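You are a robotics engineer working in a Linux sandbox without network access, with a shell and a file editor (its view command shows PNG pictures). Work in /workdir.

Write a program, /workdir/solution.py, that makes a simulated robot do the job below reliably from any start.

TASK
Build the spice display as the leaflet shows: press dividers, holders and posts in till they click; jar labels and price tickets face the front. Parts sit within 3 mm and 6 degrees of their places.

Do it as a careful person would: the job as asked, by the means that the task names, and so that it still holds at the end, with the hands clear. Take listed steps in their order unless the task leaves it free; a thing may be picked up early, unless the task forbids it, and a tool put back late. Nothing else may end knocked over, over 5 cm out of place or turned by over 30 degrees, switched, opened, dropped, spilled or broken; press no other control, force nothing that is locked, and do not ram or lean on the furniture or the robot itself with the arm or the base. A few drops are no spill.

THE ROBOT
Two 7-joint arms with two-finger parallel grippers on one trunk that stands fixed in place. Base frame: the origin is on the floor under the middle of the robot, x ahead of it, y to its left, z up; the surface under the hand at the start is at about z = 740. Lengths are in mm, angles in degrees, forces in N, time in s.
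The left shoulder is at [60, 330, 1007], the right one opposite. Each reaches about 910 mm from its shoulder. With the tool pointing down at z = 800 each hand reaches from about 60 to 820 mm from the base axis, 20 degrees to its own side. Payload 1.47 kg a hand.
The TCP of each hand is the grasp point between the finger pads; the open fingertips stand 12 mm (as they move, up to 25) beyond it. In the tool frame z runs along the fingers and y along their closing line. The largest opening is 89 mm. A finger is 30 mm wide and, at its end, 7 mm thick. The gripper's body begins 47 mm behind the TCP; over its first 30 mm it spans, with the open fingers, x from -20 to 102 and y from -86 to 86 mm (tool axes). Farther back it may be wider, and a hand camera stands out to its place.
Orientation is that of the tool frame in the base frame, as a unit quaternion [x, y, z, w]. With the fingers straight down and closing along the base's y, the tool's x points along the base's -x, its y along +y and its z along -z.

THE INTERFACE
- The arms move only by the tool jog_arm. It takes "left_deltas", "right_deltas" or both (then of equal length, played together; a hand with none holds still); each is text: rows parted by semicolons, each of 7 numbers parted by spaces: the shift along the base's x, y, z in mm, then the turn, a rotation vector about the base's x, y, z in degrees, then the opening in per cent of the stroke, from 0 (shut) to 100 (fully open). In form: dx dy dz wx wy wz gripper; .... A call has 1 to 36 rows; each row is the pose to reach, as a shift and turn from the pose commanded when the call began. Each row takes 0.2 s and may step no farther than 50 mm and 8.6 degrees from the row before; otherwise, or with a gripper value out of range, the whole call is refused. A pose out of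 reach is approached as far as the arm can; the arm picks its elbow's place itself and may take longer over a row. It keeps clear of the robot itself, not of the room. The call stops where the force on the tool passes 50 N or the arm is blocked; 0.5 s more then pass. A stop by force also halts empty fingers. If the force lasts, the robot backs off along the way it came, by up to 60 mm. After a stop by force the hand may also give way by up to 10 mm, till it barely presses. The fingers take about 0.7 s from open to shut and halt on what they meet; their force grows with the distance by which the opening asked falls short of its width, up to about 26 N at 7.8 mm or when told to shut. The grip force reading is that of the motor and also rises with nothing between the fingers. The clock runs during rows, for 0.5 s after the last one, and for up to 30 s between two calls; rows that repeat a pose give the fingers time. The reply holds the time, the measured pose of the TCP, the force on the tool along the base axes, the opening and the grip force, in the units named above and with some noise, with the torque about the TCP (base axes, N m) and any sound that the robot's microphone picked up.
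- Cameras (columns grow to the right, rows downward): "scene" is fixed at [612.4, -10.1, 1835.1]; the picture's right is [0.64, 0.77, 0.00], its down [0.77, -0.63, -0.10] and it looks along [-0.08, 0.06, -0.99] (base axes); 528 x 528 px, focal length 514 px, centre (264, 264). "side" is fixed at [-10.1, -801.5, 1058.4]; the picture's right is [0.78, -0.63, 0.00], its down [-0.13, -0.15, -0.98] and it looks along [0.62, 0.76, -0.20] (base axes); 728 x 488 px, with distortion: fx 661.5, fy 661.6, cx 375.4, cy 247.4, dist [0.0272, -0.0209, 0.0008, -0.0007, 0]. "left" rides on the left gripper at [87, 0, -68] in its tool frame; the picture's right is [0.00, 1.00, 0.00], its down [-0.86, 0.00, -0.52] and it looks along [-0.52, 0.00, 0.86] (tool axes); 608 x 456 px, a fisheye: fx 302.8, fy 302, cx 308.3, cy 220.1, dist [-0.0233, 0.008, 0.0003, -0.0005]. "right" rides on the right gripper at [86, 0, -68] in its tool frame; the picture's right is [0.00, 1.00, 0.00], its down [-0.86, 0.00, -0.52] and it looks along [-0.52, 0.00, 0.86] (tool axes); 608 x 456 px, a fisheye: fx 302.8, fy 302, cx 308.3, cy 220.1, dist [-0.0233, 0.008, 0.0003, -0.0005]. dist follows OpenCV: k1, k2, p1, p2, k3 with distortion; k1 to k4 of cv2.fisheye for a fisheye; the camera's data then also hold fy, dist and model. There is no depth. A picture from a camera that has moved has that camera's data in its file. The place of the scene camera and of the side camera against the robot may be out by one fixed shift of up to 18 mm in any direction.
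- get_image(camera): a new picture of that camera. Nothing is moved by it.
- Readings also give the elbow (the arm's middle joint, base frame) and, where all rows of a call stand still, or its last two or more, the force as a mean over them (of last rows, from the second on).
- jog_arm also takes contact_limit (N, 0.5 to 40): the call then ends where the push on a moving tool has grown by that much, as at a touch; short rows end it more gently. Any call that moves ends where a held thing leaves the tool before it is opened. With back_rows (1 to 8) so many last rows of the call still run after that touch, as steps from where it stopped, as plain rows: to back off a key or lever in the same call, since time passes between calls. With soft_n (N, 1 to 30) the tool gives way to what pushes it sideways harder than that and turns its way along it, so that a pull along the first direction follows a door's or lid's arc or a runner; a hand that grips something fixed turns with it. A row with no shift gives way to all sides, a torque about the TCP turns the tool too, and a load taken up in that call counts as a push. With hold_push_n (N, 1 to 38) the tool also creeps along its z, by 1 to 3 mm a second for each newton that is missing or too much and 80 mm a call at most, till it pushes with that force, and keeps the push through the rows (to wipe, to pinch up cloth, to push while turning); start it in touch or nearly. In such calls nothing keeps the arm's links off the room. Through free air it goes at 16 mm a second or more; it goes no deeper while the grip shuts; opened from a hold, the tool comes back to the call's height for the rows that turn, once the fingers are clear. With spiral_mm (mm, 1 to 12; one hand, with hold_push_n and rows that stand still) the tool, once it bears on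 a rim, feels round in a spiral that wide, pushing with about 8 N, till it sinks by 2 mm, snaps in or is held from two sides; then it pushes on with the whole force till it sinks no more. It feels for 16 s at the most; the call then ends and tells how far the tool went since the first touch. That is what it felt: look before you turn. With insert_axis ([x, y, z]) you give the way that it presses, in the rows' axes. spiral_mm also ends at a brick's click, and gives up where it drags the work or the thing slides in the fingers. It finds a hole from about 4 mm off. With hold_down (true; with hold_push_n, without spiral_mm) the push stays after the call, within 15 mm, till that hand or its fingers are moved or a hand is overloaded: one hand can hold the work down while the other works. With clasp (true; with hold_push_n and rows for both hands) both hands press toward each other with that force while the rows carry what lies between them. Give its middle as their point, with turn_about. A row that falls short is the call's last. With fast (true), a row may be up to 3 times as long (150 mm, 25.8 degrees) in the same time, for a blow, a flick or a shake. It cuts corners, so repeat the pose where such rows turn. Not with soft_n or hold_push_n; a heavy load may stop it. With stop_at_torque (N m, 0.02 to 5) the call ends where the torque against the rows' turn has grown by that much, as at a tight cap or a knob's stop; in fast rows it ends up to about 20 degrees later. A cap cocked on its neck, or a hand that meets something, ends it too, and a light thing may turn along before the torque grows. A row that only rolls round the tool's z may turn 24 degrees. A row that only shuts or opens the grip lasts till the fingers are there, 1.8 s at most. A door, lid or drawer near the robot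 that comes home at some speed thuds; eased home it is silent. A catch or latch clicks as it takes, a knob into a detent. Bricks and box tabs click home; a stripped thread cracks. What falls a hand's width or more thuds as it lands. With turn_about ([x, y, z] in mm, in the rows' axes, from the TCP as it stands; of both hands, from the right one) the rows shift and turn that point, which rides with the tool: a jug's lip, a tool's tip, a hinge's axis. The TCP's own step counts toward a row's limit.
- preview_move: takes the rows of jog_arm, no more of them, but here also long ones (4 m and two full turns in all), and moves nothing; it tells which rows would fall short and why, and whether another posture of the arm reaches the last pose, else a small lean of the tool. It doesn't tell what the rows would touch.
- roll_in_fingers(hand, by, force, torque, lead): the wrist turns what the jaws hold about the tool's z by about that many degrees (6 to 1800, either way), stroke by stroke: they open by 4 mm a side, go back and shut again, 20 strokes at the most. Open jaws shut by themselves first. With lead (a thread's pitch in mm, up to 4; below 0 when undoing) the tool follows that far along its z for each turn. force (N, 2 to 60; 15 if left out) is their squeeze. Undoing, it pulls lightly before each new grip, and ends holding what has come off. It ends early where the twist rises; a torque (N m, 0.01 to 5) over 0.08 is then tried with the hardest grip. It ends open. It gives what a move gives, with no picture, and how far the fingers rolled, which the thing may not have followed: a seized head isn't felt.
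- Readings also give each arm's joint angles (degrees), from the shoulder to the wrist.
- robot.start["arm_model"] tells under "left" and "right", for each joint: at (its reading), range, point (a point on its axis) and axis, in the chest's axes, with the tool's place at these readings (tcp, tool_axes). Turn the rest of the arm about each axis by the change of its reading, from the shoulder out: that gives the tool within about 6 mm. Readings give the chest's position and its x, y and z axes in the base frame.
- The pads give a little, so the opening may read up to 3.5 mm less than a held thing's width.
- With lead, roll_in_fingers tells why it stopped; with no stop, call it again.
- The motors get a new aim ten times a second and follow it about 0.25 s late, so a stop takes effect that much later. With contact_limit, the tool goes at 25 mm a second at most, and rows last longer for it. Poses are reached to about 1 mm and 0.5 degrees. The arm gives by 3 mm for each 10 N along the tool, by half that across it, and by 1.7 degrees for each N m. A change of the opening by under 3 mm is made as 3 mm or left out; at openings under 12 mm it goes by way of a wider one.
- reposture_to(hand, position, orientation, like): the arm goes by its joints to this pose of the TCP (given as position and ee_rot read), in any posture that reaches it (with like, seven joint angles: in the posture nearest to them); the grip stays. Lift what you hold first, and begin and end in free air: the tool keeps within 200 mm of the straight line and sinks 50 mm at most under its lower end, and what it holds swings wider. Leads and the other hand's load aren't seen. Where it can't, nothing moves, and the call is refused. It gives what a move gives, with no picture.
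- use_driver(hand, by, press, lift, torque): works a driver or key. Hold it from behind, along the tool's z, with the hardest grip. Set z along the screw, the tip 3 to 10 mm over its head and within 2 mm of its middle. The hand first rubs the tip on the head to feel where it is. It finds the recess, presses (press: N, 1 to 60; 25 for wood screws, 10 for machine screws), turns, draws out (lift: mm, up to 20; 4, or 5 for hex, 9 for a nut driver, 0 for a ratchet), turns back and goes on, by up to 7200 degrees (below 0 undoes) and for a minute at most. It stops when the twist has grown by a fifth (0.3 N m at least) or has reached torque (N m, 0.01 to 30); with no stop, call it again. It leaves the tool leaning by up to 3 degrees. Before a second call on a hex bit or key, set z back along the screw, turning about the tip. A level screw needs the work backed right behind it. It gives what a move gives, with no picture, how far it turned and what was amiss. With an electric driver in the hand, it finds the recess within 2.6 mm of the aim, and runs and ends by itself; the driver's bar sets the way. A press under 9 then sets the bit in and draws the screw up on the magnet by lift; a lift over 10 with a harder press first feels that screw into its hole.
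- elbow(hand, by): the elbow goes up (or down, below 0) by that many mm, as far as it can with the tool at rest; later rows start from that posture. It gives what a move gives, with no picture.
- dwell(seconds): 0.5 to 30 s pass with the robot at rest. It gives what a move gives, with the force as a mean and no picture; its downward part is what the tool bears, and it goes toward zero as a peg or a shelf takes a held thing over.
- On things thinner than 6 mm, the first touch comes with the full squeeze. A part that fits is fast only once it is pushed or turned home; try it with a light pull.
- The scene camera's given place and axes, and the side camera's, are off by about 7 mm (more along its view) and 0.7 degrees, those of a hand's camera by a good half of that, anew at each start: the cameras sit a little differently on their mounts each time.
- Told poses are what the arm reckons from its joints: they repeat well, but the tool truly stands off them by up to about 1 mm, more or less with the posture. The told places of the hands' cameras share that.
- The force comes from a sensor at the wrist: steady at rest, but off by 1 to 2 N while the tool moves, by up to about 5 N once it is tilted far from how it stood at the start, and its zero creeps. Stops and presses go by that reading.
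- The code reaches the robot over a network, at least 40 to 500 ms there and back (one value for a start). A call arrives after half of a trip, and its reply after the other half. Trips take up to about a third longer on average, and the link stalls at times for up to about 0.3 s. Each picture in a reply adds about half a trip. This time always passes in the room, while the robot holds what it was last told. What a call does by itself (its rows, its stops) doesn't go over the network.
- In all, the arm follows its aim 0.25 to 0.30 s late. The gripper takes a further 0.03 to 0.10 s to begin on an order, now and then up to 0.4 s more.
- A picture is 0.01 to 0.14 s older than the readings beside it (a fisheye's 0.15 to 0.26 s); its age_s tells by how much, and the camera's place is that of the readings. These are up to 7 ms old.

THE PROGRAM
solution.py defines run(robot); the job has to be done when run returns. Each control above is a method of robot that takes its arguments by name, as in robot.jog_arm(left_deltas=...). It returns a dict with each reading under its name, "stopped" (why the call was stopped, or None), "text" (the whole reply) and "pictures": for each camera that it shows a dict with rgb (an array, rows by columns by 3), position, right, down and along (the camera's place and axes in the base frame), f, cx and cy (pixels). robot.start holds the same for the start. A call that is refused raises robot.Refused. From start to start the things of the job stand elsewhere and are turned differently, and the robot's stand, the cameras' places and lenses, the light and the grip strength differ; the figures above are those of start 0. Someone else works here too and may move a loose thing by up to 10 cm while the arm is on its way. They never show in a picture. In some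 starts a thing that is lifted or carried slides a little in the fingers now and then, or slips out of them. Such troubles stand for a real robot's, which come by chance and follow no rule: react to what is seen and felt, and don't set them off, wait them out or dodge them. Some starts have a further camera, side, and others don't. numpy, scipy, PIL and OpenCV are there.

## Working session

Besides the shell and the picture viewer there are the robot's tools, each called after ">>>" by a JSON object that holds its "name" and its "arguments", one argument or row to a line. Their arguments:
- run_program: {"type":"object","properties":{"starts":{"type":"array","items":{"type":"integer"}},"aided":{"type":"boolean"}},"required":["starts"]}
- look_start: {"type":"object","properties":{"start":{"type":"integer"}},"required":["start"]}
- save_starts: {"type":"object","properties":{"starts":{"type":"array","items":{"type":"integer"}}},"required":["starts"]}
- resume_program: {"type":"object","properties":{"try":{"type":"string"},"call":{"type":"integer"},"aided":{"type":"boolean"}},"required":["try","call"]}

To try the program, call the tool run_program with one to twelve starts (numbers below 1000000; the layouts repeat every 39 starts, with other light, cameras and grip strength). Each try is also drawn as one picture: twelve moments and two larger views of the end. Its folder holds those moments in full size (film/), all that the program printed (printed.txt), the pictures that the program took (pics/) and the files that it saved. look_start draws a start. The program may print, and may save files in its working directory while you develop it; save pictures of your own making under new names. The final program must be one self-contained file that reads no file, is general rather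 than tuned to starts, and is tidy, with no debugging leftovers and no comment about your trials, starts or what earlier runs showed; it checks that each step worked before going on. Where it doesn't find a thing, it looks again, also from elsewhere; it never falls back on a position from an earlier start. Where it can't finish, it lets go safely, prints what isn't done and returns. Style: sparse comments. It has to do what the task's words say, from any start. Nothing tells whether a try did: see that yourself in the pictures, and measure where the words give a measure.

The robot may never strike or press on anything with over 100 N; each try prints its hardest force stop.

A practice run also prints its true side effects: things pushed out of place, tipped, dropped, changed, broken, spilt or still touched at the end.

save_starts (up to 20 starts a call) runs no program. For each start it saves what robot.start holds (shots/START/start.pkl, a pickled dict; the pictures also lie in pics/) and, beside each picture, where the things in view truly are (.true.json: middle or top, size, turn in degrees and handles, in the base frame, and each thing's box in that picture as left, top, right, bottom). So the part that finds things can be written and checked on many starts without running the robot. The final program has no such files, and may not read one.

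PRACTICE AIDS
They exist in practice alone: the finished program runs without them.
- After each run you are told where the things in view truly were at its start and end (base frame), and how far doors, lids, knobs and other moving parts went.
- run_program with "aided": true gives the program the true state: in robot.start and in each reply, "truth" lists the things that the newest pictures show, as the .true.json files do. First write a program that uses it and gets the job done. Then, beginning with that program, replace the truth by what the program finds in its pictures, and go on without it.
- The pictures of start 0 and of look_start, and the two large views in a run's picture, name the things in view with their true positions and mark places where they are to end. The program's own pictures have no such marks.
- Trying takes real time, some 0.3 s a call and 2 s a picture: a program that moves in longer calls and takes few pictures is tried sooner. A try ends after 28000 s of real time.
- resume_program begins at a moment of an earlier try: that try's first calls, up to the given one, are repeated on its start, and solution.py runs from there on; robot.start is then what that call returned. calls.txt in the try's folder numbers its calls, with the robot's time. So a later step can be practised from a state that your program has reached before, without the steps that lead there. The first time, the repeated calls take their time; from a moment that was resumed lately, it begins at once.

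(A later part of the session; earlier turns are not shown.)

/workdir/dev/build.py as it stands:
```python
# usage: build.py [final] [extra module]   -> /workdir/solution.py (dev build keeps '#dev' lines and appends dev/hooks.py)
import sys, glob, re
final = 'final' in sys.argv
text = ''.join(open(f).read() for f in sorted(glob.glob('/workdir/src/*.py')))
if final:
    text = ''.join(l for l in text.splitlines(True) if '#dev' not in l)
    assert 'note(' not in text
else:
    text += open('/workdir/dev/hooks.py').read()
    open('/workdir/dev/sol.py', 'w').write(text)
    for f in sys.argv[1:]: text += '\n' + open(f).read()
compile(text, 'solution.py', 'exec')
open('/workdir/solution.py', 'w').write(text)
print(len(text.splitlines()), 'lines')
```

```bash
cd /workdir && python3 dev/build.py final && cp solution.py dev/final_try1.py && sed -n 1,290p solution.py
```

```text
2248 lines
"""Builds the spice display: dividers, posts, holders, tickets, back jars, front jars, sign.

Lengths are in mm. A pose is a 4x4 matrix. A part's frame has its origin in the middle of the face
it stands on, z up, and -x to the front of the finished display.
"""
import contextlib
import functools
import itertools

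import cv2
import numpy as np
from scipy import ndimage
from scipy.optimize import least_squares
from scipy.spatial import cKDTree
from scipy.spatial.transform import Rotation

X, Y, Z = np.eye(3)
RNG = np.random.default_rng(0)


class Trouble(Exception):
    """A step did not work; the part has to be looked for and tried again."""


# ---------------------------------------------------------------- geometry

def unit(v):
    v = np.asarray(v, float)
    return v / (np.linalg.norm(v, axis=-1, keepdims=True) + 1e-12)


def norm(v):
    return np.linalg.norm(v, axis=-1)


def turn(axis, degrees):
    return Rotation.from_rotvec(np.radians(degrees) * np.asarray(axis, float)).as_matrix()


def rotvec(R):
    return Rotation.from_matrix(R[:3, :3]).as_rotvec(degrees=True)


def pose(p=(0, 0, 0), R=None):
    T = np.eye(4)
    T[:3, 3] = p
    if R is not None:
        T[:3, :3] = R
    return T


def flat(x, y, z, yaw=0.0):
    return pose((x, y, z), turn(Z, yaw))


def inv(T):
    return pose(-T[:3, :3].T @ T[:3, 3], T[:3, :3].T)


def moved(T, points):
    return np.asarray(points, float) @ T[:3, :3].T + T[:3, 3]


def shifted(T, d):
    return pose(T[:3, 3] + d, T[:3, :3])


def yaw_of(T):
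    return np.degrees(np.arctan2(T[1, 0] - T[0, 1], T[0, 0] + T[1, 1]))


def angle(a, b):
    return np.degrees(np.arccos(np.clip(unit(a) @ unit(b), -1, 1)))


def wrap(degrees):
    return (degrees + 180) % 360 - 180


def heading(degrees):
    a = np.radians(degrees)
    return np.stack([np.cos(a), np.sin(a), np.zeros_like(a)], -1)


def tool_axes(yaw, pitch=0.0):
    """Fingers down, camera looking toward the heading yaw; pitch swings the fingers that way."""
    return turn(Z, yaw) @ turn(Y, 180 - pitch)


# ---------------------------------------------------------------- shapes

class Prism:
    """A convex outline drawn out along one axis, with samples of its edges and faces."""

    def __init__(self, outline, lo, hi, axis=2, seen=True):
        a = np.asarray(outline, float)
        order = np.roll([0, 1, 2], axis + 1)
        lift = lambda q, h: np.c_[q, np.broadcast_to(h, len(q))][:, order]
        side = np.roll(a, -1, 0) - a
        out = lift(unit(side[:, ::-1] * [1, -1]), 0)
        up = np.eye(3)[axis]
        self.seen = seen
        self.corners = np.r_[lift(a, lo), lift(a, hi)]
        self.normals = np.r_[out, [up, -up]]
        self.offsets = (self.corners @ self.normals.T).max(0)
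        self.lines = []
        n = len(a)
        for i in range(n):
            j = (i + 1) % n
            self.lines.append((self.corners[i], self.corners[j], out[i], -up))
            self.lines.append((self.corners[n + i], self.corners[n + j], out[i], up))
            self.lines.append((self.corners[i], self.corners[n + i], out[i], out[i - 1]))
        self.plan = a, lo, hi, lift, out, up
        self.frame = np.concatenate([np.linspace(p, q, int(norm(q - p) // 30) + 2) for p, q, _, _ in self.lines])

    def skin(self, step):
        """Points on the faces with their normals and areas."""
        a, lo, hi, lift, out, up = self.plan
        ticks = lambda p, q: p + (q - p) * (np.arange(m := max(1, round((q - p) / step))) + .5) / m
        run = np.r_[0, np.cumsum(norm(np.roll(a, -1, 0) - a))]
        s, h = [g.ravel() for g in np.meshgrid(ticks(0, max(run[-1], 6 * step)), ticks(lo, hi))]
        s = s * run[-1] / max(run[-1], 6 * step)
        ring = np.stack([np.interp(s, run, np.r_[a[:, k], a[0, k]]) for k in (0, 1)], 1)
        parts = [(lift(ring, h), out[np.searchsorted(run, s) - 1], run[-1] * (hi - lo))]
        grid = np.stack(np.meshgrid(*map(ticks, a.min(0), a.max(0))), -1).reshape(-1, 2)
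        grid = grid[(lift(grid, lo) @ out.T <= self.offsets[:-2]).all(1)]
        area = cv2.contourArea(a.astype(np.float32))
        parts += [(lift(grid, h), np.tile(n, (len(grid), 1)), area) for h, n in ((hi, up), (lo, -up))]
        return np.concatenate([np.c_[p, n, np.full(len(p), w / len(p))] for p, n, w in parts])


def box(x, y, z, seen=True):
    x, y, z = [(-v, v) if np.isscalar(v) else sorted(v) for v in (x, y, z)]
    return Prism([(x[0], y[0]), (x[1], y[0]), (x[1], y[1]), (x[0], y[1])], *z, seen=seen)


def rod(radius, lo, hi, x=0, y=0, seen=True):
    n = 32 if radius > 12 else 16
    return Prism(heading(np.arange(n) * 360 / n)[:, :2] * radius * 1.004 + (x, y), lo, hi, seen=seen)


class Shape:
    """A union of prisms, some of which may be clear, with lines marked on it."""

    def __init__(self, prisms, step=4.0, marks=(), clear=()):
        self.opaque, prisms = len(prisms), [*prisms, *clear]
        self.normals = np.concatenate([p.normals for p in prisms])
        self.offsets = np.concatenate([p.offsets for p in prisms])
        self.first = np.cumsum([0] + [len(p.offsets) for p in prisms[:-1]])
        self.corners = np.concatenate([p.corners for p in prisms])
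        self.prisms = prisms
        self.lo, self.hi = self.corners.min(0), self.corners.max(0)
        self.centre, self.radius = (self.lo + self.hi) / 2, norm(self.hi - self.lo) / 2
        edges, rims = [], []
        for lines, seen in [(p.lines, p.seen) for p in prisms] + [(marks, True)]:
            for a, b, n1, n2 in lines:
                length = norm(b - a)
                m = max(1, round(length / step))
                points = a + (b - a) * ((np.arange(m) + .5) / m)[:, None]
                rims.append(points)
                if seen:
                    edges.append(np.c_[points, np.tile(np.r_[(b - a) / length, n1, n2, length / m], (m, 1))])
        edges = np.concatenate(edges)
        self.edges = edges[self.distance(edges[:, :3]) > -.2]
        skin = np.concatenate([p.skin(step) for p in prisms])
        self.skin = skin[self.distance(skin[:, :3] + .3 * skin[:, 3:6]) > 0]
        points = np.concatenate([self.corners] + rims + [self.skin[:, :3]])
        self.points = points[np.unique(np.round(points / (.8 * step)), axis=0, return_index=True)[1]]

    def distance(self, points):
        """Negative inside; outside, never more than the true distance."""
        return np.maximum.reduceat(points @ self.normals.T - self.offsets, self.first, axis=1).min(1)

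    def crossed(self, eye, points, grow, short):
        """Whether the line from the eye to a little short of each point passes through each prism."""
        d = points - eye
        slope = d @ self.normals.T
        slope[abs(slope) < 1e-9] = 1e-9
        t = (self.offsets + grow - self.normals @ eye) / slope
        enter = np.maximum.reduceat(np.where(slope < 0, t, 0), self.first, axis=1)
        leave = np.minimum.reduceat(np.where(slope > 0, t, (1 - short / norm(d))[:, None]), self.first, axis=1)
        return np.maximum(enter, 0) < leave

    def hides_own(self, eye, points):
        return self.crossed(eye, points, -.15, 1)[:, :self.opaque].any(1)


def drawn(corners, normal):
    """A closed line on a face."""
    corners = np.array(corners, float)
    return [(a, b, normal, normal) for a, b in zip(corners, np.roll(corners, 1, 0))]


def divider_outline():
    arc = heading(np.linspace(0, 90, 5))[:, :2] * 10
    return np.r_[[(0, -50)], arc[::-1] * (1, -1) + (29.5, -40), arc + (29.5, 40), [(0, 50)]]


# The kit, and its places as the leaflet's plan shows them.
TABLE_TO_MAT, TABLE_TO_BASE = 12, 18
PAINTED_FROM = {'jar': 67, 'ticket': 22}
FLOORS, PRESSED = ('base', 'parts mat', 'jar mat'), ('divider', 'post', 'holder')
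PAINTS = {'base': 'white', 'parts mat': 'blue', 'jar mat': 'blue', 'leaflet': 'pale', 'divider': 'dark', 'post': 'any',
          'holder': 'pale', 'sign': 'green'}
COLOURS, LANES, LABEL = ('red', 'yellow', 'green'), (58, 0, -58), 75.3
DIVIDER_PLACES = [(-8, y, 0) for y in (87, 29, -29, -87)]
POST_PLACES = [(68, y, 0) for y in (80, -80)]
HOLDER_X, JAR_ROWS, SIGN_PLACE, TICKET_Z = -70, (21, -31), (68, 0, 115), 3.8
HOLES = np.array([(HOLDER_X, y + d, 3.7) for y in LANES for d in (-16, 16)]
                 + [(x + d, y, 3.7) for x, y, _ in DIVIDER_PLACES for d in (-34, 34)]
                 + [(x, y, 4.7) for x, y, _ in POST_PLACES])
MAT_DIVIDERS = [(-80, y, 0) for y in (78, 26, -26, -78)]
MAT_POSTS = [(118.5, y, 10) for y in (60, -60)]
MAT_HOLDERS = [(15, y, 0) for y in (82, 0, -82)]
MAT_TICKETS = [(-100, y, 0) for y in (80, 0, -80)]

SHAPES = {
    'base': Shape([box(85, 110, (-9.7, 0)), box(85, 110, (-18, -9.7), seen=False), box((47.5, 52.8), 99.7, (0, 21.5))], 6,
                  [line for x, y, r in HOLES for line in drawn(heading(np.arange(12) * 30) * r * 1.05 + (x, y, 0), Z)]),
    'parts mat': Shape([box(145, 120, (-12, 0))] + [rod(10.5, 0, 34, x, y) for x, y, _ in MAT_POSTS], 8),
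    'jar mat': Shape([box(145, 120, (-12, 0))] + [box((x - 1, x + 1), 110, (0, 10)) for x in (-103, -97)], 8),
    'leaflet': Shape([Prism([(0, 0), (257, 148.5), (0, 185)], -210, 210, axis=1)], 12),
    'divider': Shape([Prism(divider_outline(), -2.35, 2.35, axis=1), box(50, 4.6, (0, .5))]
                     + [rod(3, -7.6, 0, x, 0) for x in (-34, 34)]),
    'post': Shape([rod(6.5, 0, 115.2), rod(3.9, 115.2, 132.4), rod(4, -9.6, 0)]),
    'holder': Shape([box(5.7, 23.2, (0, 3.6)), box(5.7, (23.2, 25.8), (0, 19.8)), box(5.7, (-25.8, -23.2), (0, 19.8))]
                    + [rod(2.85, -7.4, 0, 0, y) for y in (-16, 16)], 3,
                    clear=[box((s * 1.5, s * 4.9), 23.2, (3.6, 19.5)) for s in (-1, 1)]),
    'ticket': Shape([box(1, 21.9, (0, 35.6))], 3, drawn([(-1, 19.4, 2.6), (-1, 19.4, 21.5), (-1, -19.4, 21.5), (-1, -19.4, 2.6)], -X)),
    'jar': Shape([rod(21, 0, 1.4, seen=False), rod(22.7, 1.4, 67.1), rod(22.5, 67.1, 83.7)], 5),
    'sign': Shape([box(5.8, 74, (.7, 54.6)), rod(8.75, 0, 54.7, 0, 80), rod(8.75, 0, 54.7, 0, -80)], 5),
}


class Thing:
    """A part or fixture, and where it is believed to be (None while that is unknown)."""

    def __init__(self, kind, where=None, colour=None, shape=None):
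        self.kind, self.pose, self.colour = kind, where, colour
        self.shape = shape or SHAPES[kind]
        self.paint, self.placed = colour or PAINTS.get(kind), False
        self.last = self.origin = self.goal = None
        self.hints, self.views = [], []

    def __str__(self):
        return f'{self.colour} {self.kind}' if self.colour else self.kind

    @property
    def centre(self):
        return moved(self.pose, self.shape.centre)

    def lose(self):
        """Keeps of the pose only hints where to look: where it came from, where it was to go, and where it last was."""
        self.hints = [T for T in (self.origin, self.goal, self.pose) if T is not None]
        self.last, self.pose, self.placed = self.centre, None, False

    def distance(self, points, within=40.0):
        """The least distance of the points from the thing, if it is under within."""
        q = moved(inv(self.pose), points)
        q = q[((q > self.shape.lo - within) & (q < self.shape.hi + within)).all(1)]
        return min(self.shape.distance(q).min(), within) if len(q) else within


def fingertip(gap):
    """How far the fingertips stand beyond the TCP at this opening."""
    return np.interp(gap, [0, 13, 30, 49, 70, 89], [25, 25, 24, 22, 18, 12])


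@functools.cache
def gripper(gap, camera=True):
    """The hand in the tool frame, at a whole number of mm of opening."""
    tip, h = fingertip(gap), gap / 2
    knee = np.interp(gap, [0, 49, 89], [-34, -44, -60])
    prisms = [box(28, 52, (-90, -46)), box(37, 52, (-160, -90)), box((-60, -33), 22, (-122, -82))]
    if camera:
        prisms += [box((76, 113), 14, (-101, -65)), Prism([(-127, 37), (-115, 37), (-88, 85), (-98, 88)], -5, 5, axis=1)]
    for s in (-1, 1):
        finger = [(h, tip), (h + 7, tip), (h + 13, tip - 9), (h + 13, tip - 42), (h, tip - 42)]
        link = [(h + 2, tip - 42), (h + 2, -46), (h + 44, knee - 22), (h + 52, knee - 8), (h + 48, knee), (h + 14, tip - 42)]
        for outline, half in ((finger, 16), (link, 15)):
            prisms.append(Prism(cv2.convexHull(np.float32(outline) * np.float32((s, 1)))[:, 0], -half, half, axis=0))
    return Shape(prisms, 5)


# ---------------------------------------------------------------- pictures

class View:
    """A picture, its camera's place, and the robot's parts that may hide things in it."""

    def __init__(self, picture):
```

>>> {"name": "run_program", "arguments": {
  "starts": [81,82,83,84,86,87,88,89]
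}}

```text
start 81: the program ran to its end; ended at 1635 s after 555 calls; force stops 0; side effects: none; picture: runs/023_start81/film.png
truly, at the start (base frame, mm): header sign middle [664.0, -240.0, 779.0], turned -90.0 degrees; red price ticket middle [498.0, 280.0, 770.0], turned -90.0 degrees; chilli flake jar middle [698.0, 360.0, 794.0], turned -76.0 degrees; chilli flake jar middle [598.0, 440.0, 794.0], turned -112.0 degrees; yellow price ticket middle [498.0, 440.0, 770.0], turned -90.0 degrees; five spice jar middle [698.0, 280.0, 794.0], turned -82.0 degrees; five spice jar middle [598.0, 360.0, 794.0], turned -65.0 degrees; green price ticket middle [498.0, 360.0, 770.0], turned -90.0 degrees; green pepper jar middle [698.0, 440.0, 794.0], turned -100.0 degrees; green pepper jar middle [598.0, 280.0, 794.0], turned -107.0 degrees; lane divider middle [518.0, -162.0, 768.0], turned -90.0 degrees; lane divider middle [518.0, -214.0, 768.0], turned -90.0 degrees; lane divider middle [518.0, -266.0, 768.0], turned -90.0 degrees; lane divider middle [518.0, -318.0, 768.0], turned -90.0 degrees; ticket holder middle [711.0, -89.0, 746.0], turned 6.0 degrees; ticket holder middle [673.0, -382.0, 746.0], turned -11.0 degrees
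truly, at the end (base frame, mm): header sign middle [686.0, 60.0, 901.0], turned -91.0 degrees; red price ticket middle [548.0, 119.0, 780.0], turned -90.0 degrees; chilli flake jar middle [639.0, 118.0, 800.0], turned -90.0 degrees; chilli flake jar middle [587.0, 119.0, 800.0], turned -90.0 degrees; yellow price ticket middle [548.0, 61.0, 780.0], turned -90.0 degrees; five spice jar middle [586.0, 62.0, 800.0], turned -91.0 degrees; five spice jar middle [638.0, 60.0, 800.0], turned -91.0 degrees; green price ticket middle [547.0, 2.0, 780.0], turned -90.0 degrees; green pepper jar middle [587.0, 2.0, 800.0], turned -91.0 degrees; green pepper jar middle [639.0, 2.0, 800.0], turned -90.0 degrees; lane divider middle [610.0, 147.0, 774.0], turned -90.0 degrees; lane divider middle [610.0, 89.0, 774.0], turned -90.0 degrees; lane divider middle [609.0, 31.0, 774.0], turned -90.0 degrees; lane divider middle [609.0, -27.0, 774.0], turned -90.0 degrees; ticket holder middle [547.0, 2.0, 764.0], turned -90.0 degrees; ticket holder middle [548.0, 60.0, 764.0], turned -90.0 degrees
The display is built.

start 82: the program ran to its end; ended at 1341 s after 501 calls; force stops 0; side effects: none; picture: runs/023_start82/film.png
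truly, at the start (base frame, mm): header sign middle [538.0, -159.0, 779.0], turned -70.0 degrees; red price ticket middle [398.0, 280.0, 770.0], turned -90.0 degrees; chilli flake jar middle [598.0, 360.0, 794.0], turned -76.0 degrees; chilli flake jar middle [498.0, 440.0, 794.0], turned -112.0 degrees; yellow price ticket middle [398.0, 440.0, 770.0], turned -90.0 degrees; five spice jar middle [598.0, 280.0, 794.0], turned -82.0 degrees; five spice jar middle [498.0, 360.0, 794.0], turned -65.0 degrees; green price ticket middle [398.0, 360.0, 770.0], turned -90.0 degrees; green pepper jar middle [598.0, 440.0, 794.0], turned -100.0 degrees; green pepper jar middle [498.0, 280.0, 794.0], turned -107.0 degrees; lane divider middle [404.0, -181.0, 768.0], turned -78.0 degrees; lane divider middle [415.0, -232.0, 768.0], turned -78.0 degrees; lane divider middle [425.0, -282.0, 768.0], turned -78.0 degrees; lane divider middle [436.0, -333.0, 768.0], turned -78.0 degrees; ticket holder middle [496.0, -157.0, 758.0], turned -78.0 degrees; ticket holder middle [513.0, -237.0, 758.0], turned -78.0 degrees
truly, at the end (base frame, mm): header sign middle [586.0, 60.0, 901.0], turned -90.0 degrees; red price ticket middle [449.0, 118.0, 780.0], turned -90.0 degrees; chilli flake jar middle [539.0, 118.0, 800.0], turned -91.0 degrees; chilli flake jar middle [487.0, 118.0, 800.0], turned -91.0 degrees; yellow price ticket middle [448.0, 60.0, 780.0], turned -90.0 degrees; five spice jar middle [488.0, 60.0, 800.0], turned -91.0 degrees; five spice jar middle [539.0, 60.0, 800.0], turned -91.0 degrees; green price ticket middle [449.0, 2.0, 780.0], turned -90.0 degrees; green pepper jar middle [488.0, 2.0, 800.0], turned -91.0 degrees; green pepper jar middle [539.0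, 2.0, 800.0], turned -90.0 degrees; lane divider middle [510.0, 147.0, 774.0], turned -90.0 degrees; lane divider middle [510.0, 89.0, 774.0], turned -90.0 degrees; lane divider middle [510.0, 31.0, 774.0], turned -90.0 degrees; lane divider middle [510.0, -27.0, 774.0], turned -90.0 degrees; ticket holder middle [448.0, 3.0, 764.0], turned -90.0 degrees; ticket holder middle [448.0, 119.0, 764.0], turned -90.0 degrees
The display is built.

start 83: the program ran to its end; ended at 1687 s after 627 calls; force stops 0; side effects: none; picture: runs/023_start83/film.png
truly, at the start (base frame, mm): header sign middle [664.0, -290.0, 779.0], turned -90.0 degrees; red price ticket middle [498.0, 230.0, 770.0], turned -90.0 degrees; chilli flake jar middle [698.0, 310.0, 794.0], turned -76.0 degrees; chilli flake jar middle [598.0, 390.0, 794.0], turned -112.0 degrees; yellow price ticket middle [498.0, 390.0, 770.0], turned -90.0 degrees; five spice jar middle [698.0, 230.0, 794.0], turned -82.0 degrees; five spice jar middle [598.0, 310.0, 794.0], turned -65.0 degrees; green price ticket middle [498.0, 310.0, 770.0], turned -90.0 degrees; green pepper jar middle [698.0, 390.0, 794.0], turned -100.0 degrees; green pepper jar middle [598.0, 230.0, 794.0], turned -107.0 degrees; lane divider middle [518.0, -212.0, 768.0], turned -90.0 degrees; lane divider middle [518.0, -264.0, 768.0], turned -90.0 degrees; lane divider middle [518.0, -316.0, 768.0], turned -90.0 degrees; lane divider middle [518.0, -368.0, 768.0], turned -90.0 degrees; ticket holder middle [613.0, -208.0, 758.0], turned -90.0 degrees; ticket holder middle [613.0, -290.0, 758.0], turned -90.0 degrees
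truly, at the end (base frame, mm): header sign middle [687.0, 11.0, 901.0], turned -90.0 degrees; red price ticket middle [549.0, 68.0, 780.0], turned -90.0 degrees; chilli flake jar middle [639.0, 69.0, 800.0], turned -91.0 degrees; chilli flake jar middle [588.0, 69.0, 800.0], turned -90.0 degrees; yellow price ticket middle [549.0, 10.0, 780.0], turned -90.0 degrees; five spice jar middle [587.0, 10.0, 800.0], turned -91.0 degrees; five spice jar middle [640.0, 11.0, 800.0], turned -90.0 degrees; green price ticket middle [549.0, -48.0, 780.0], turned -90.0 degrees; green pepper jar middle [640.0, -48.0, 800.0], turned -90.0 degrees; green pepper jar middle [588.0, -47.0, 800.0], turned -91.0 degrees; lane divider middle [610.0, 97.0, 774.0], turned -90.0 degrees; lane divider middle [610.0, 39.0, 774.0], turned -90.0 degrees; lane divider middle [610.0, -19.0, 774.0], turned -90.0 degrees; lane divider middle [610.0, -77.0, 774.0], turned -90.0 degrees; ticket holder middle [548.0, 11.0, 764.0], turned -90.0 degrees; ticket holder middle [548.0, 69.0, 764.0], turned -90.0 degrees
The display is built.

start 84: the program ran to its end; ended at 897 s after 330 calls; force stops 0; side effects: none; picture: runs/023_start84/film.png
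truly, at the start (base frame, mm): header sign middle [614.0, -140.0, 779.0], turned -90.0 degrees; red price ticket middle [448.0, 380.0, 770.0], turned -90.0 degrees; chilli flake jar middle [648.0, 460.0, 794.0], turned -76.0 degrees; chilli flake jar middle [548.0, 540.0, 794.0], turned -112.0 degrees; yellow price ticket middle [448.0, 540.0, 770.0], turned -90.0 degrees; five spice jar middle [648.0, 380.0, 794.0], turned -82.0 degrees; five spice jar middle [548.0, 460.0, 794.0], turned -65.0 degrees; green price ticket middle [448.0, 460.0, 770.0], turned -90.0 degrees; green pepper jar middle [648.0, 540.0, 794.0], turned -100.0 degrees; green pepper jar middle [548.0, 380.0, 794.0], turned -107.0 degrees; lane divider middle [468.0, -62.0, 768.0], turned -90.0 degrees; lane divider middle [468.0, -114.0, 768.0], turned -90.0 degrees; lane divider middle [468.0, -166.0, 768.0], turned -90.0 degrees; lane divider middle [468.0, -218.0, 768.0], turned -90.0 degrees; ticket holder middle [563.0, -58.0, 758.0], turned -90.0 degrees; ticket holder middle [563.0, -140.0, 758.0], turned -90.0 degrees
truly, at the end (base frame, mm): header sign middle [614.0, -140.0, 779.0], turned -90.0 degrees; red price ticket middle [448.0, 380.0, 770.0], turned -90.0 degrees; chilli flake jar middle [648.0, 460.0, 794.0], turned -76.0 degrees; chilli flake jar middle [548.0, 540.0, 794.0], turned -112.0 degrees; yellow price ticket middle [448.0, 540.0, 770.0], turned -90.0 degrees; five spice jar middle [648.0, 380.0, 794.0], turned -82.0 degrees; five spice jar middle [548.0, 460.0, 794.0], turned -65.0 degrees; green price ticket middle [448.0, 460.0, 770.0], turned -90.0 degrees; green pepper jar middle [648.0, 540.0, 794.0], turned -100.0 degrees; green pepper jar middle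 [548.0, 380.0, 794.0], turned -107.0 degrees; lane divider middle [560.0, 247.0, 774.0], turned -90.0 degrees; lane divider middle [560.0, 189.0, 774.0], turned -90.0 degrees; lane divider middle [560.0, 131.0, 774.0], turned -90.0 degrees; lane divider middle [560.0, 73.0, 774.0], turned -90.0 degrees; ticket holder middle [498.0, 218.0, 764.0], turned -90.0 degrees; ticket holder middle [499.0, 161.0, 765.0], turned -90.0 degrees
Stopped: the fingers did not close on the holder (0.0 mm). Not done: holder 3, red ticket, yellow ticket, green ticket, back yellow jar, back red jar, back green jar, front yellow jar, front red jar, front green jar, sign

start 86: the program ran to its end; ended at 1385 s after 451 calls; force stops 0; side effects: none; picture: runs/023_start86/film.png
truly, at the start (base frame, mm): header sign middle [564.0, -191.0, 779.0], turned -87.0 degrees; red price ticket middle [398.0, 330.0, 770.0], turned -90.0 degrees; chilli flake jar middle [598.0, 410.0, 794.0], turned -76.0 degrees; chilli flake jar middle [498.0, 490.0, 794.0], turned -112.0 degrees; yellow price ticket middle [398.0, 490.0, 770.0], turned -90.0 degrees; five spice jar middle [598.0, 330.0, 794.0], turned -82.0 degrees; five spice jar middle [498.0, 410.0, 794.0], turned -65.0 degrees; green price ticket middle [398.0, 410.0, 770.0], turned -90.0 degrees; green pepper jar middle [598.0, 490.0, 794.0], turned -100.0 degrees; green pepper jar middle [498.0, 330.0, 794.0], turned -107.0 degrees; lane divider middle [414.0, -121.0, 768.0], turned -87.0 degrees; lane divider middle [417.0, -173.0, 768.0], turned -87.0 degrees; lane divider middle [420.0, -225.0, 768.0], turned -87.0 degrees; lane divider middle [422.0, -277.0, 768.0], turned -87.0 degrees; ticket holder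 middle [508.0, -112.0, 758.0], turned -87.0 degrees; ticket holder middle [513.0, -194.0, 758.0], turned -87.0 degrees
truly, at the end (base frame, mm): header sign middle [586.0, 110.0, 901.0], turned -90.0 degrees; red price ticket middle [448.0, 168.0, 780.0], turned -90.0 degrees; chilli flake jar middle [539.0, 168.0, 800.0], turned -90.0 degrees; chilli flake jar middle [487.0, 168.0, 800.0], turned -91.0 degrees; yellow price ticket middle [449.0, 110.0, 780.0], turned -90.0 degrees; five spice jar middle [487.0, 109.0, 800.0], turned -90.0 degrees; five spice jar middle [539.0, 110.0, 800.0], turned -90.0 degrees; green price ticket middle [449.0, 52.0, 780.0], turned -90.0 degrees; green pepper jar middle [488.0, 51.0, 800.0], turned -91.0 degrees; green pepper jar middle [540.0, 52.0, 800.0], turned -90.0 degrees; lane divider middle [510.0, 197.0, 774.0], turned -90.0 degrees; lane divider middle [510.0, 139.0, 774.0], turned -90.0 degrees; lane divider middle [510.0, 81.0, 774.0], turned -90.0 degrees; lane divider middle [510.0, 23.0, 774.0], turned -90.0 degrees; ticket holder middle [448.0, 110.0, 764.0], turned -90.0 degrees; ticket holder middle [448.0, 168.0, 764.0], turned -90.0 degrees
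The display is built.

start 87: the program ran to its end; ended at 1153 s after 433 calls; force stops 0; side effects: none; picture: runs/023_start87/film.png
truly, at the start (base frame, mm): header sign middle [664.0, -140.0, 779.0], turned -90.0 degrees; red price ticket middle [498.0, 380.0, 770.0], turned -90.0 degrees; chilli flake jar middle [698.0, 460.0, 794.0], turned -76.0 degrees; chilli flake jar middle [598.0, 540.0, 794.0], turned -112.0 degrees; yellow price ticket middle [498.0, 540.0, 770.0], turned -90.0 degrees; five spice jar middle [717.0, 383.0, 794.0], turned 91.0 degrees; five spice jar middle [598.0, 460.0, 794.0], turned -65.0 degrees; green price ticket middle [498.0, 460.0, 770.0], turned -90.0 degrees; green pepper jar middle [698.0, 540.0, 794.0], turned -100.0 degrees; green pepper jar middle [598.0, 380.0, 794.0], turned -107.0 degrees; lane divider middle [518.0, -62.0, 768.0], turned -90.0 degrees; lane divider middle [518.0, -114.0, 768.0], turned -90.0 degrees; lane divider middle [518.0, -166.0, 768.0], turned -90.0 degrees; lane divider middle [518.0, -218.0, 768.0], turned -90.0 degrees; ticket holder middle [613.0, -58.0, 758.0], turned -90.0 degrees; ticket holder middle [613.0, -140.0, 758.0], turned -90.0 degrees
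truly, at the end (base frame, mm): header sign middle [687.0, 160.0, 901.0], turned -90.0 degrees; red price ticket middle [549.0, 219.0, 780.0], turned -90.0 degrees; chilli flake jar middle [640.0, 218.0, 800.0], turned -91.0 degrees; chilli flake jar middle [587.0, 218.0, 800.0], turned -90.0 degrees; yellow price ticket middle [549.0, 160.0, 780.0], turned -90.0 degrees; five spice jar middle [588.0, 159.0, 800.0], turned -92.0 degrees; five spice jar middle [639.0, 160.0, 800.0], turned -90.0 degrees; green price ticket middle [549.0, 103.0, 780.0], turned -90.0 degrees; green pepper jar middle [588.0, 102.0, 800.0], turned -90.0 degrees; green pepper jar middle [639.0, 103.0, 800.0], turned -89.0 degrees; lane divider middle [610.0, 247.0, 774.0], turned -90.0 degrees; lane divider middle [610.0, 189.0, 774.0], turned -90.0 degrees; lane divider middle [610.0, 131.0, 774.0], turned -90.0 degrees; lane divider middle [610.0, 73.0, 774.0], turned -90.0 degrees; ticket holder middle [548.0, 218.0, 764.0], turned -90.0 degrees; ticket holder middle [548.0, 161.0, 764.0], turned -90.0 degrees
The display is built.

start 88: the program ran to its end; ended at 1211 s after 476 calls; force stops 0; side effects: none; picture: runs/023_start88/film.png
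truly, at the start (base frame, mm): header sign middle [647.0, -379.0, 777.0], turned 91.0 degrees; red price ticket middle [498.0, 280.0, 770.0], turned -90.0 degrees; chilli flake jar middle [698.0, 360.0, 794.0], turned -76.0 degrees; chilli flake jar middle [598.0, 440.0, 794.0], turned -112.0 degrees; yellow price ticket middle [498.0, 440.0, 770.0], turned -90.0 degrees; five spice jar middle [698.0, 280.0, 794.0], turned -82.0 degrees; five spice jar middle [598.0, 360.0, 794.0], turned -65.0 degrees; green price ticket middle [498.0, 360.0, 770.0], turned -90.0 degrees; green pepper jar middle [698.0, 440.0, 794.0], turned -100.0 degrees; green pepper jar middle [598.0, 280.0, 794.0], turned -107.0 degrees; lane divider middle [518.0, -162.0, 768.0], turned -90.0 degrees; lane divider middle [518.0, -214.0, 768.0], turned -90.0 degrees; lane divider middle [518.0, -266.0, 768.0], turned -90.0 degrees; lane divider middle [518.0, -318.0, 768.0], turned -90.0 degrees; ticket holder middle [613.0, -158.0, 758.0], turned -90.0 degrees; ticket holder middle [613.0, -240.0, 758.0], turned -90.0 degrees
truly, at the end (base frame, mm): header sign middle [687.0, 60.0, 901.0], turned 90.0 degrees; red price ticket middle [549.0, 119.0, 780.0], turned -90.0 degrees; chilli flake jar middle [639.0, 119.0, 800.0], turned -90.0 degrees; chilli flake jar middle [587.0, 118.0, 800.0], turned -90.0 degrees; yellow price ticket middle [549.0, 61.0, 780.0], turned -90.0 degrees; five spice jar middle [588.0, 60.0, 800.0], turned -91.0 degrees; five spice jar middle [639.0, 60.0, 800.0], turned -90.0 degrees; green price ticket middle [549.0, 3.0, 780.0], turned -90.0 degrees; green pepper jar middle [587.0, 2.0, 800.0], turned -90.0 degrees; green pepper jar middle [640.0, 2.0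, 800.0], turned -90.0 degrees; lane divider middle [610.0, 147.0, 774.0], turned -90.0 degrees; lane divider middle [610.0, 89.0, 774.0], turned -90.0 degrees; lane divider middle [610.0, 31.0, 774.0], turned -90.0 degrees; lane divider middle [610.0, -27.0, 774.0], turned -90.0 degrees; ticket holder middle [548.0, 119.0, 764.0], turned -90.0 degrees; ticket holder middle [548.0, 61.0, 764.0], turned -90.0 degrees
The display is built.

start 89: the program ran to its end; ended at 1115 s after 421 calls; force stops 0; side effects: none; picture: runs/023_start89/film.png
truly, at the start (base frame, mm): header sign middle [664.0, -140.0, 779.0], turned -90.0 degrees; red price ticket middle [498.0, 380.0, 770.0], turned -90.0 degrees; chilli flake jar middle [698.0, 460.0, 794.0], turned -76.0 degrees; chilli flake jar middle [598.0, 540.0, 794.0], turned -112.0 degrees; yellow price ticket middle [498.0, 540.0, 770.0], turned -90.0 degrees; five spice jar middle [698.0, 380.0, 794.0], turned -82.0 degrees; five spice jar middle [598.0, 460.0, 794.0], turned -65.0 degrees; green price ticket middle [498.0, 460.0, 770.0], turned -90.0 degrees; green pepper jar middle [698.0, 540.0, 794.0], turned -100.0 degrees; green pepper jar middle [598.0, 380.0, 794.0], turned -107.0 degrees; lane divider middle [518.0, -62.0, 768.0], turned -90.0 degrees; lane divider middle [518.0, -114.0, 768.0], turned -90.0 degrees; lane divider middle [518.0, -166.0, 768.0], turned -90.0 degrees; lane divider middle [518.0, -218.0, 768.0], turned -90.0 degrees; ticket holder middle [613.0, -58.0, 758.0], turned -90.0 degrees; ticket holder middle [613.0, -140.0, 758.0], turned -90.0 degrees
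truly, at the end (base frame, mm): header sign middle [686.0, 159.0, 901.0], turned -90.0 degrees; red price ticket middle [549.0, 218.0, 780.0], turned -90.0 degrees; chilli flake jar middle [639.0, 218.0, 800.0], turned -90.0 degrees; chilli flake jar middle [587.0, 218.0, 800.0], turned -90.0 degrees; yellow price ticket middle [549.0, 160.0, 780.0], turned -90.0 degrees; five spice jar middle [588.0, 160.0, 800.0], turned -91.0 degrees; five spice jar middle [640.0, 160.0, 800.0], turned -90.0 degrees; green price ticket middle [549.0, 102.0, 780.0], turned -90.0 degrees; green pepper jar middle [588.0, 102.0, 800.0], turned -89.0 degrees; green pepper jar middle [640.0, 102.0, 800.0], turned -90.0 degrees; lane divider middle [610.0, 247.0, 774.0], turned -90.0 degrees; lane divider middle [610.0, 189.0, 774.0], turned -90.0 degrees; lane divider middle [610.0, 131.0, 774.0], turned -90.0 degrees; lane divider middle [610.0, 73.0, 774.0], turned -90.0 degrees; ticket holder middle [548.0, 217.0, 764.0], turned -90.0 degrees; ticket holder middle [548.0, 160.0, 764.0], turned -90.0 degrees
The display is built.
```

View /workdir/runs/023_start84/film.png

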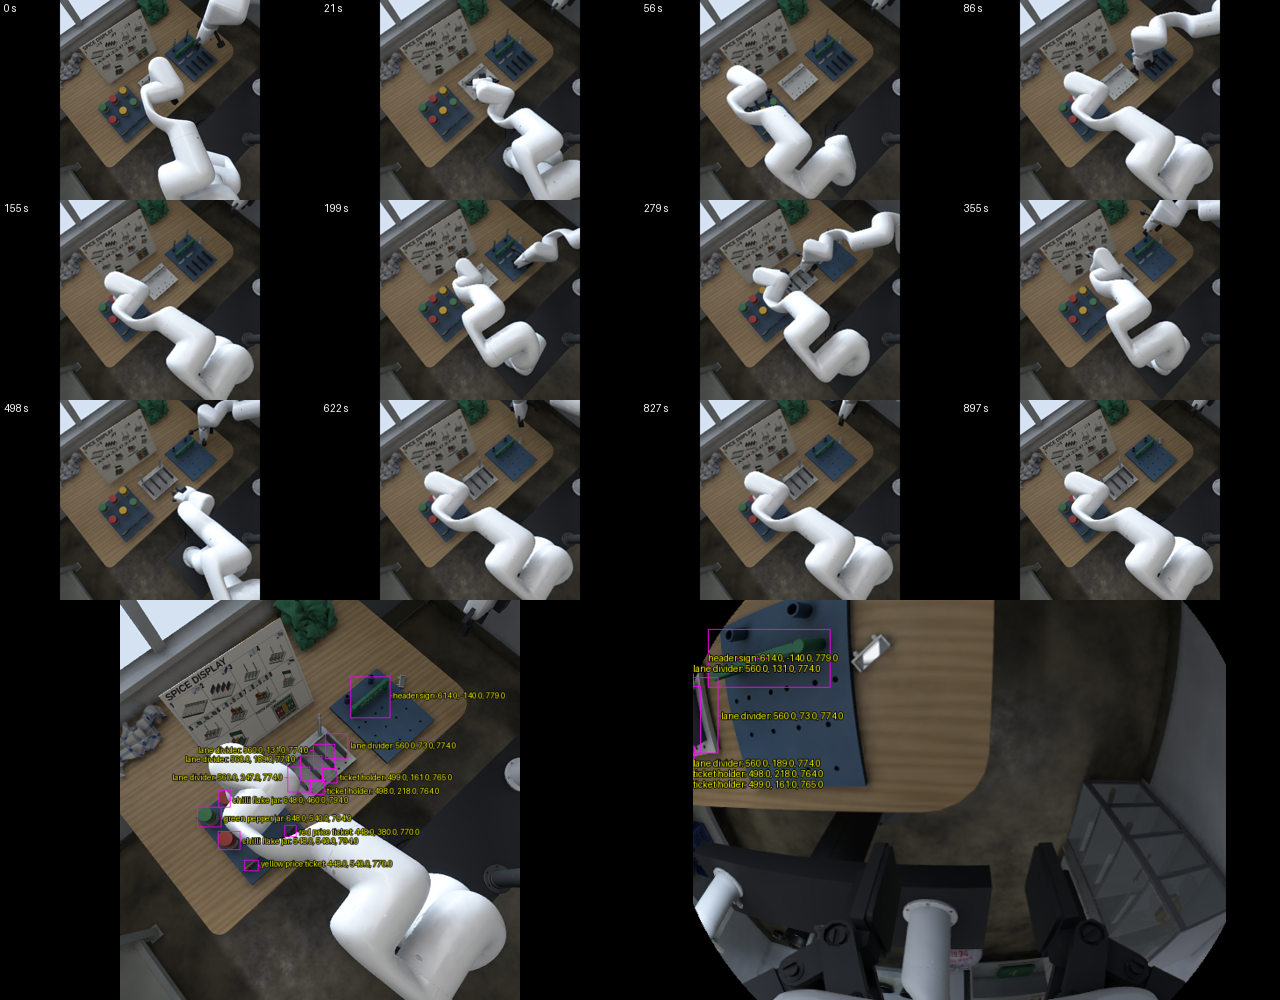

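```bash
cd /workdir
ls runs/023_start84 runs/023_start84/pics | head -120; cat runs/023_start84/printed.txt; wc -l runs/023_start84/calls.txt; tail -150 runs/023_start84/calls.txt | cut -c1-150 | head -20
```

```text
runs/023_start84:
calls.txt
film
film.png
pics
printed.txt
solution.py

runs/023_start84/pics:
000_left.json
000_left.png
000_right.json
000_right.png
000_scene.json
000_scene.png
000_side.json
000_side.png
008_scene.json
008_scene.png
011_left.json
011_left.png
013_left.json
013_left.png
016_left.json
016_left.png
020_left.json
020_left.png
023_left.json
023_left.png
026_left.json
026_left.png
030_left.json
030_left.png
033_left.json
033_left.png
037_left.json
037_left.png
041_right.json
041_right.png
045_right.json
045_right.png
049_right.json
049_right.png
053_right.json
053_right.png
056_right.json
056_right.png
058_right.json
058_right.png
061_right.json
061_right.png
066_right.json
066_right.png
071_left.json
071_left.png
079_right.json
079_right.png
080_left.json
080_left.png
089_right.json
089_right.png
099_left.json
099_left.png
100_right.json
100_right.png
110_right.json
110_right.png
117_left.json
117_left.png
118_right.json
118_right.png
127_right.json
127_right.png
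134_left.json
134_left.png
135_right.json
135_right.png
145_left.json
145_left.png
153_right.json
153_right.png
154_left.json
154_left.png
164_right.json
164_right.png
172_left.json
172_left.png
173_right.json
173_right.png
186_left.json
186_left.png
195_right.json
195_right.png
196_left.json
196_left.png
204_right.json
204_right.png
216_left.json
216_left.png
217_right.json
217_right.png
225_right.json
225_right.png
237_right.json
237_right.png
239_right.json
239_right.png
243_right.json
243_right.png
245_right.json
245_right.png
248_right.json
248_right.png
258_right.json
258_right.png
260_right.json
260_right.png
263_right.json
263_right.png
266_right.json
Stopped: the fingers did not close on the holder (0.0 mm). Not done: holder 3, red ticket, yellow ticket, green ticket, back yellow jar, back red jar, back green jar, front yellow jar, front red jar, front green jar, sign
330 runs/023_start84/calls.txt
181 479.6 s jog_arm
182 482.6 s jog_arm
183 484.0 s jog_arm
184 485.8 s jog_arm
185 488.0 s jog_arm
186 494.4 s jog_arm
187 494.5 s get_image
188 495.9 s jog_arm
189 498.3 s jog_arm
190 499.9 s jog_arm
191 501.5 s jog_arm
192 503.1 s jog_arm
193 508.4 s jog_arm
194 509.9 s jog_arm
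195 511.1 s reposture_to
196 515.0 s jog_arm
197 520.4 s jog_arm
198 520.6 s get_image
199 523.2 s jog_arm
200 523.3 s get_image
```

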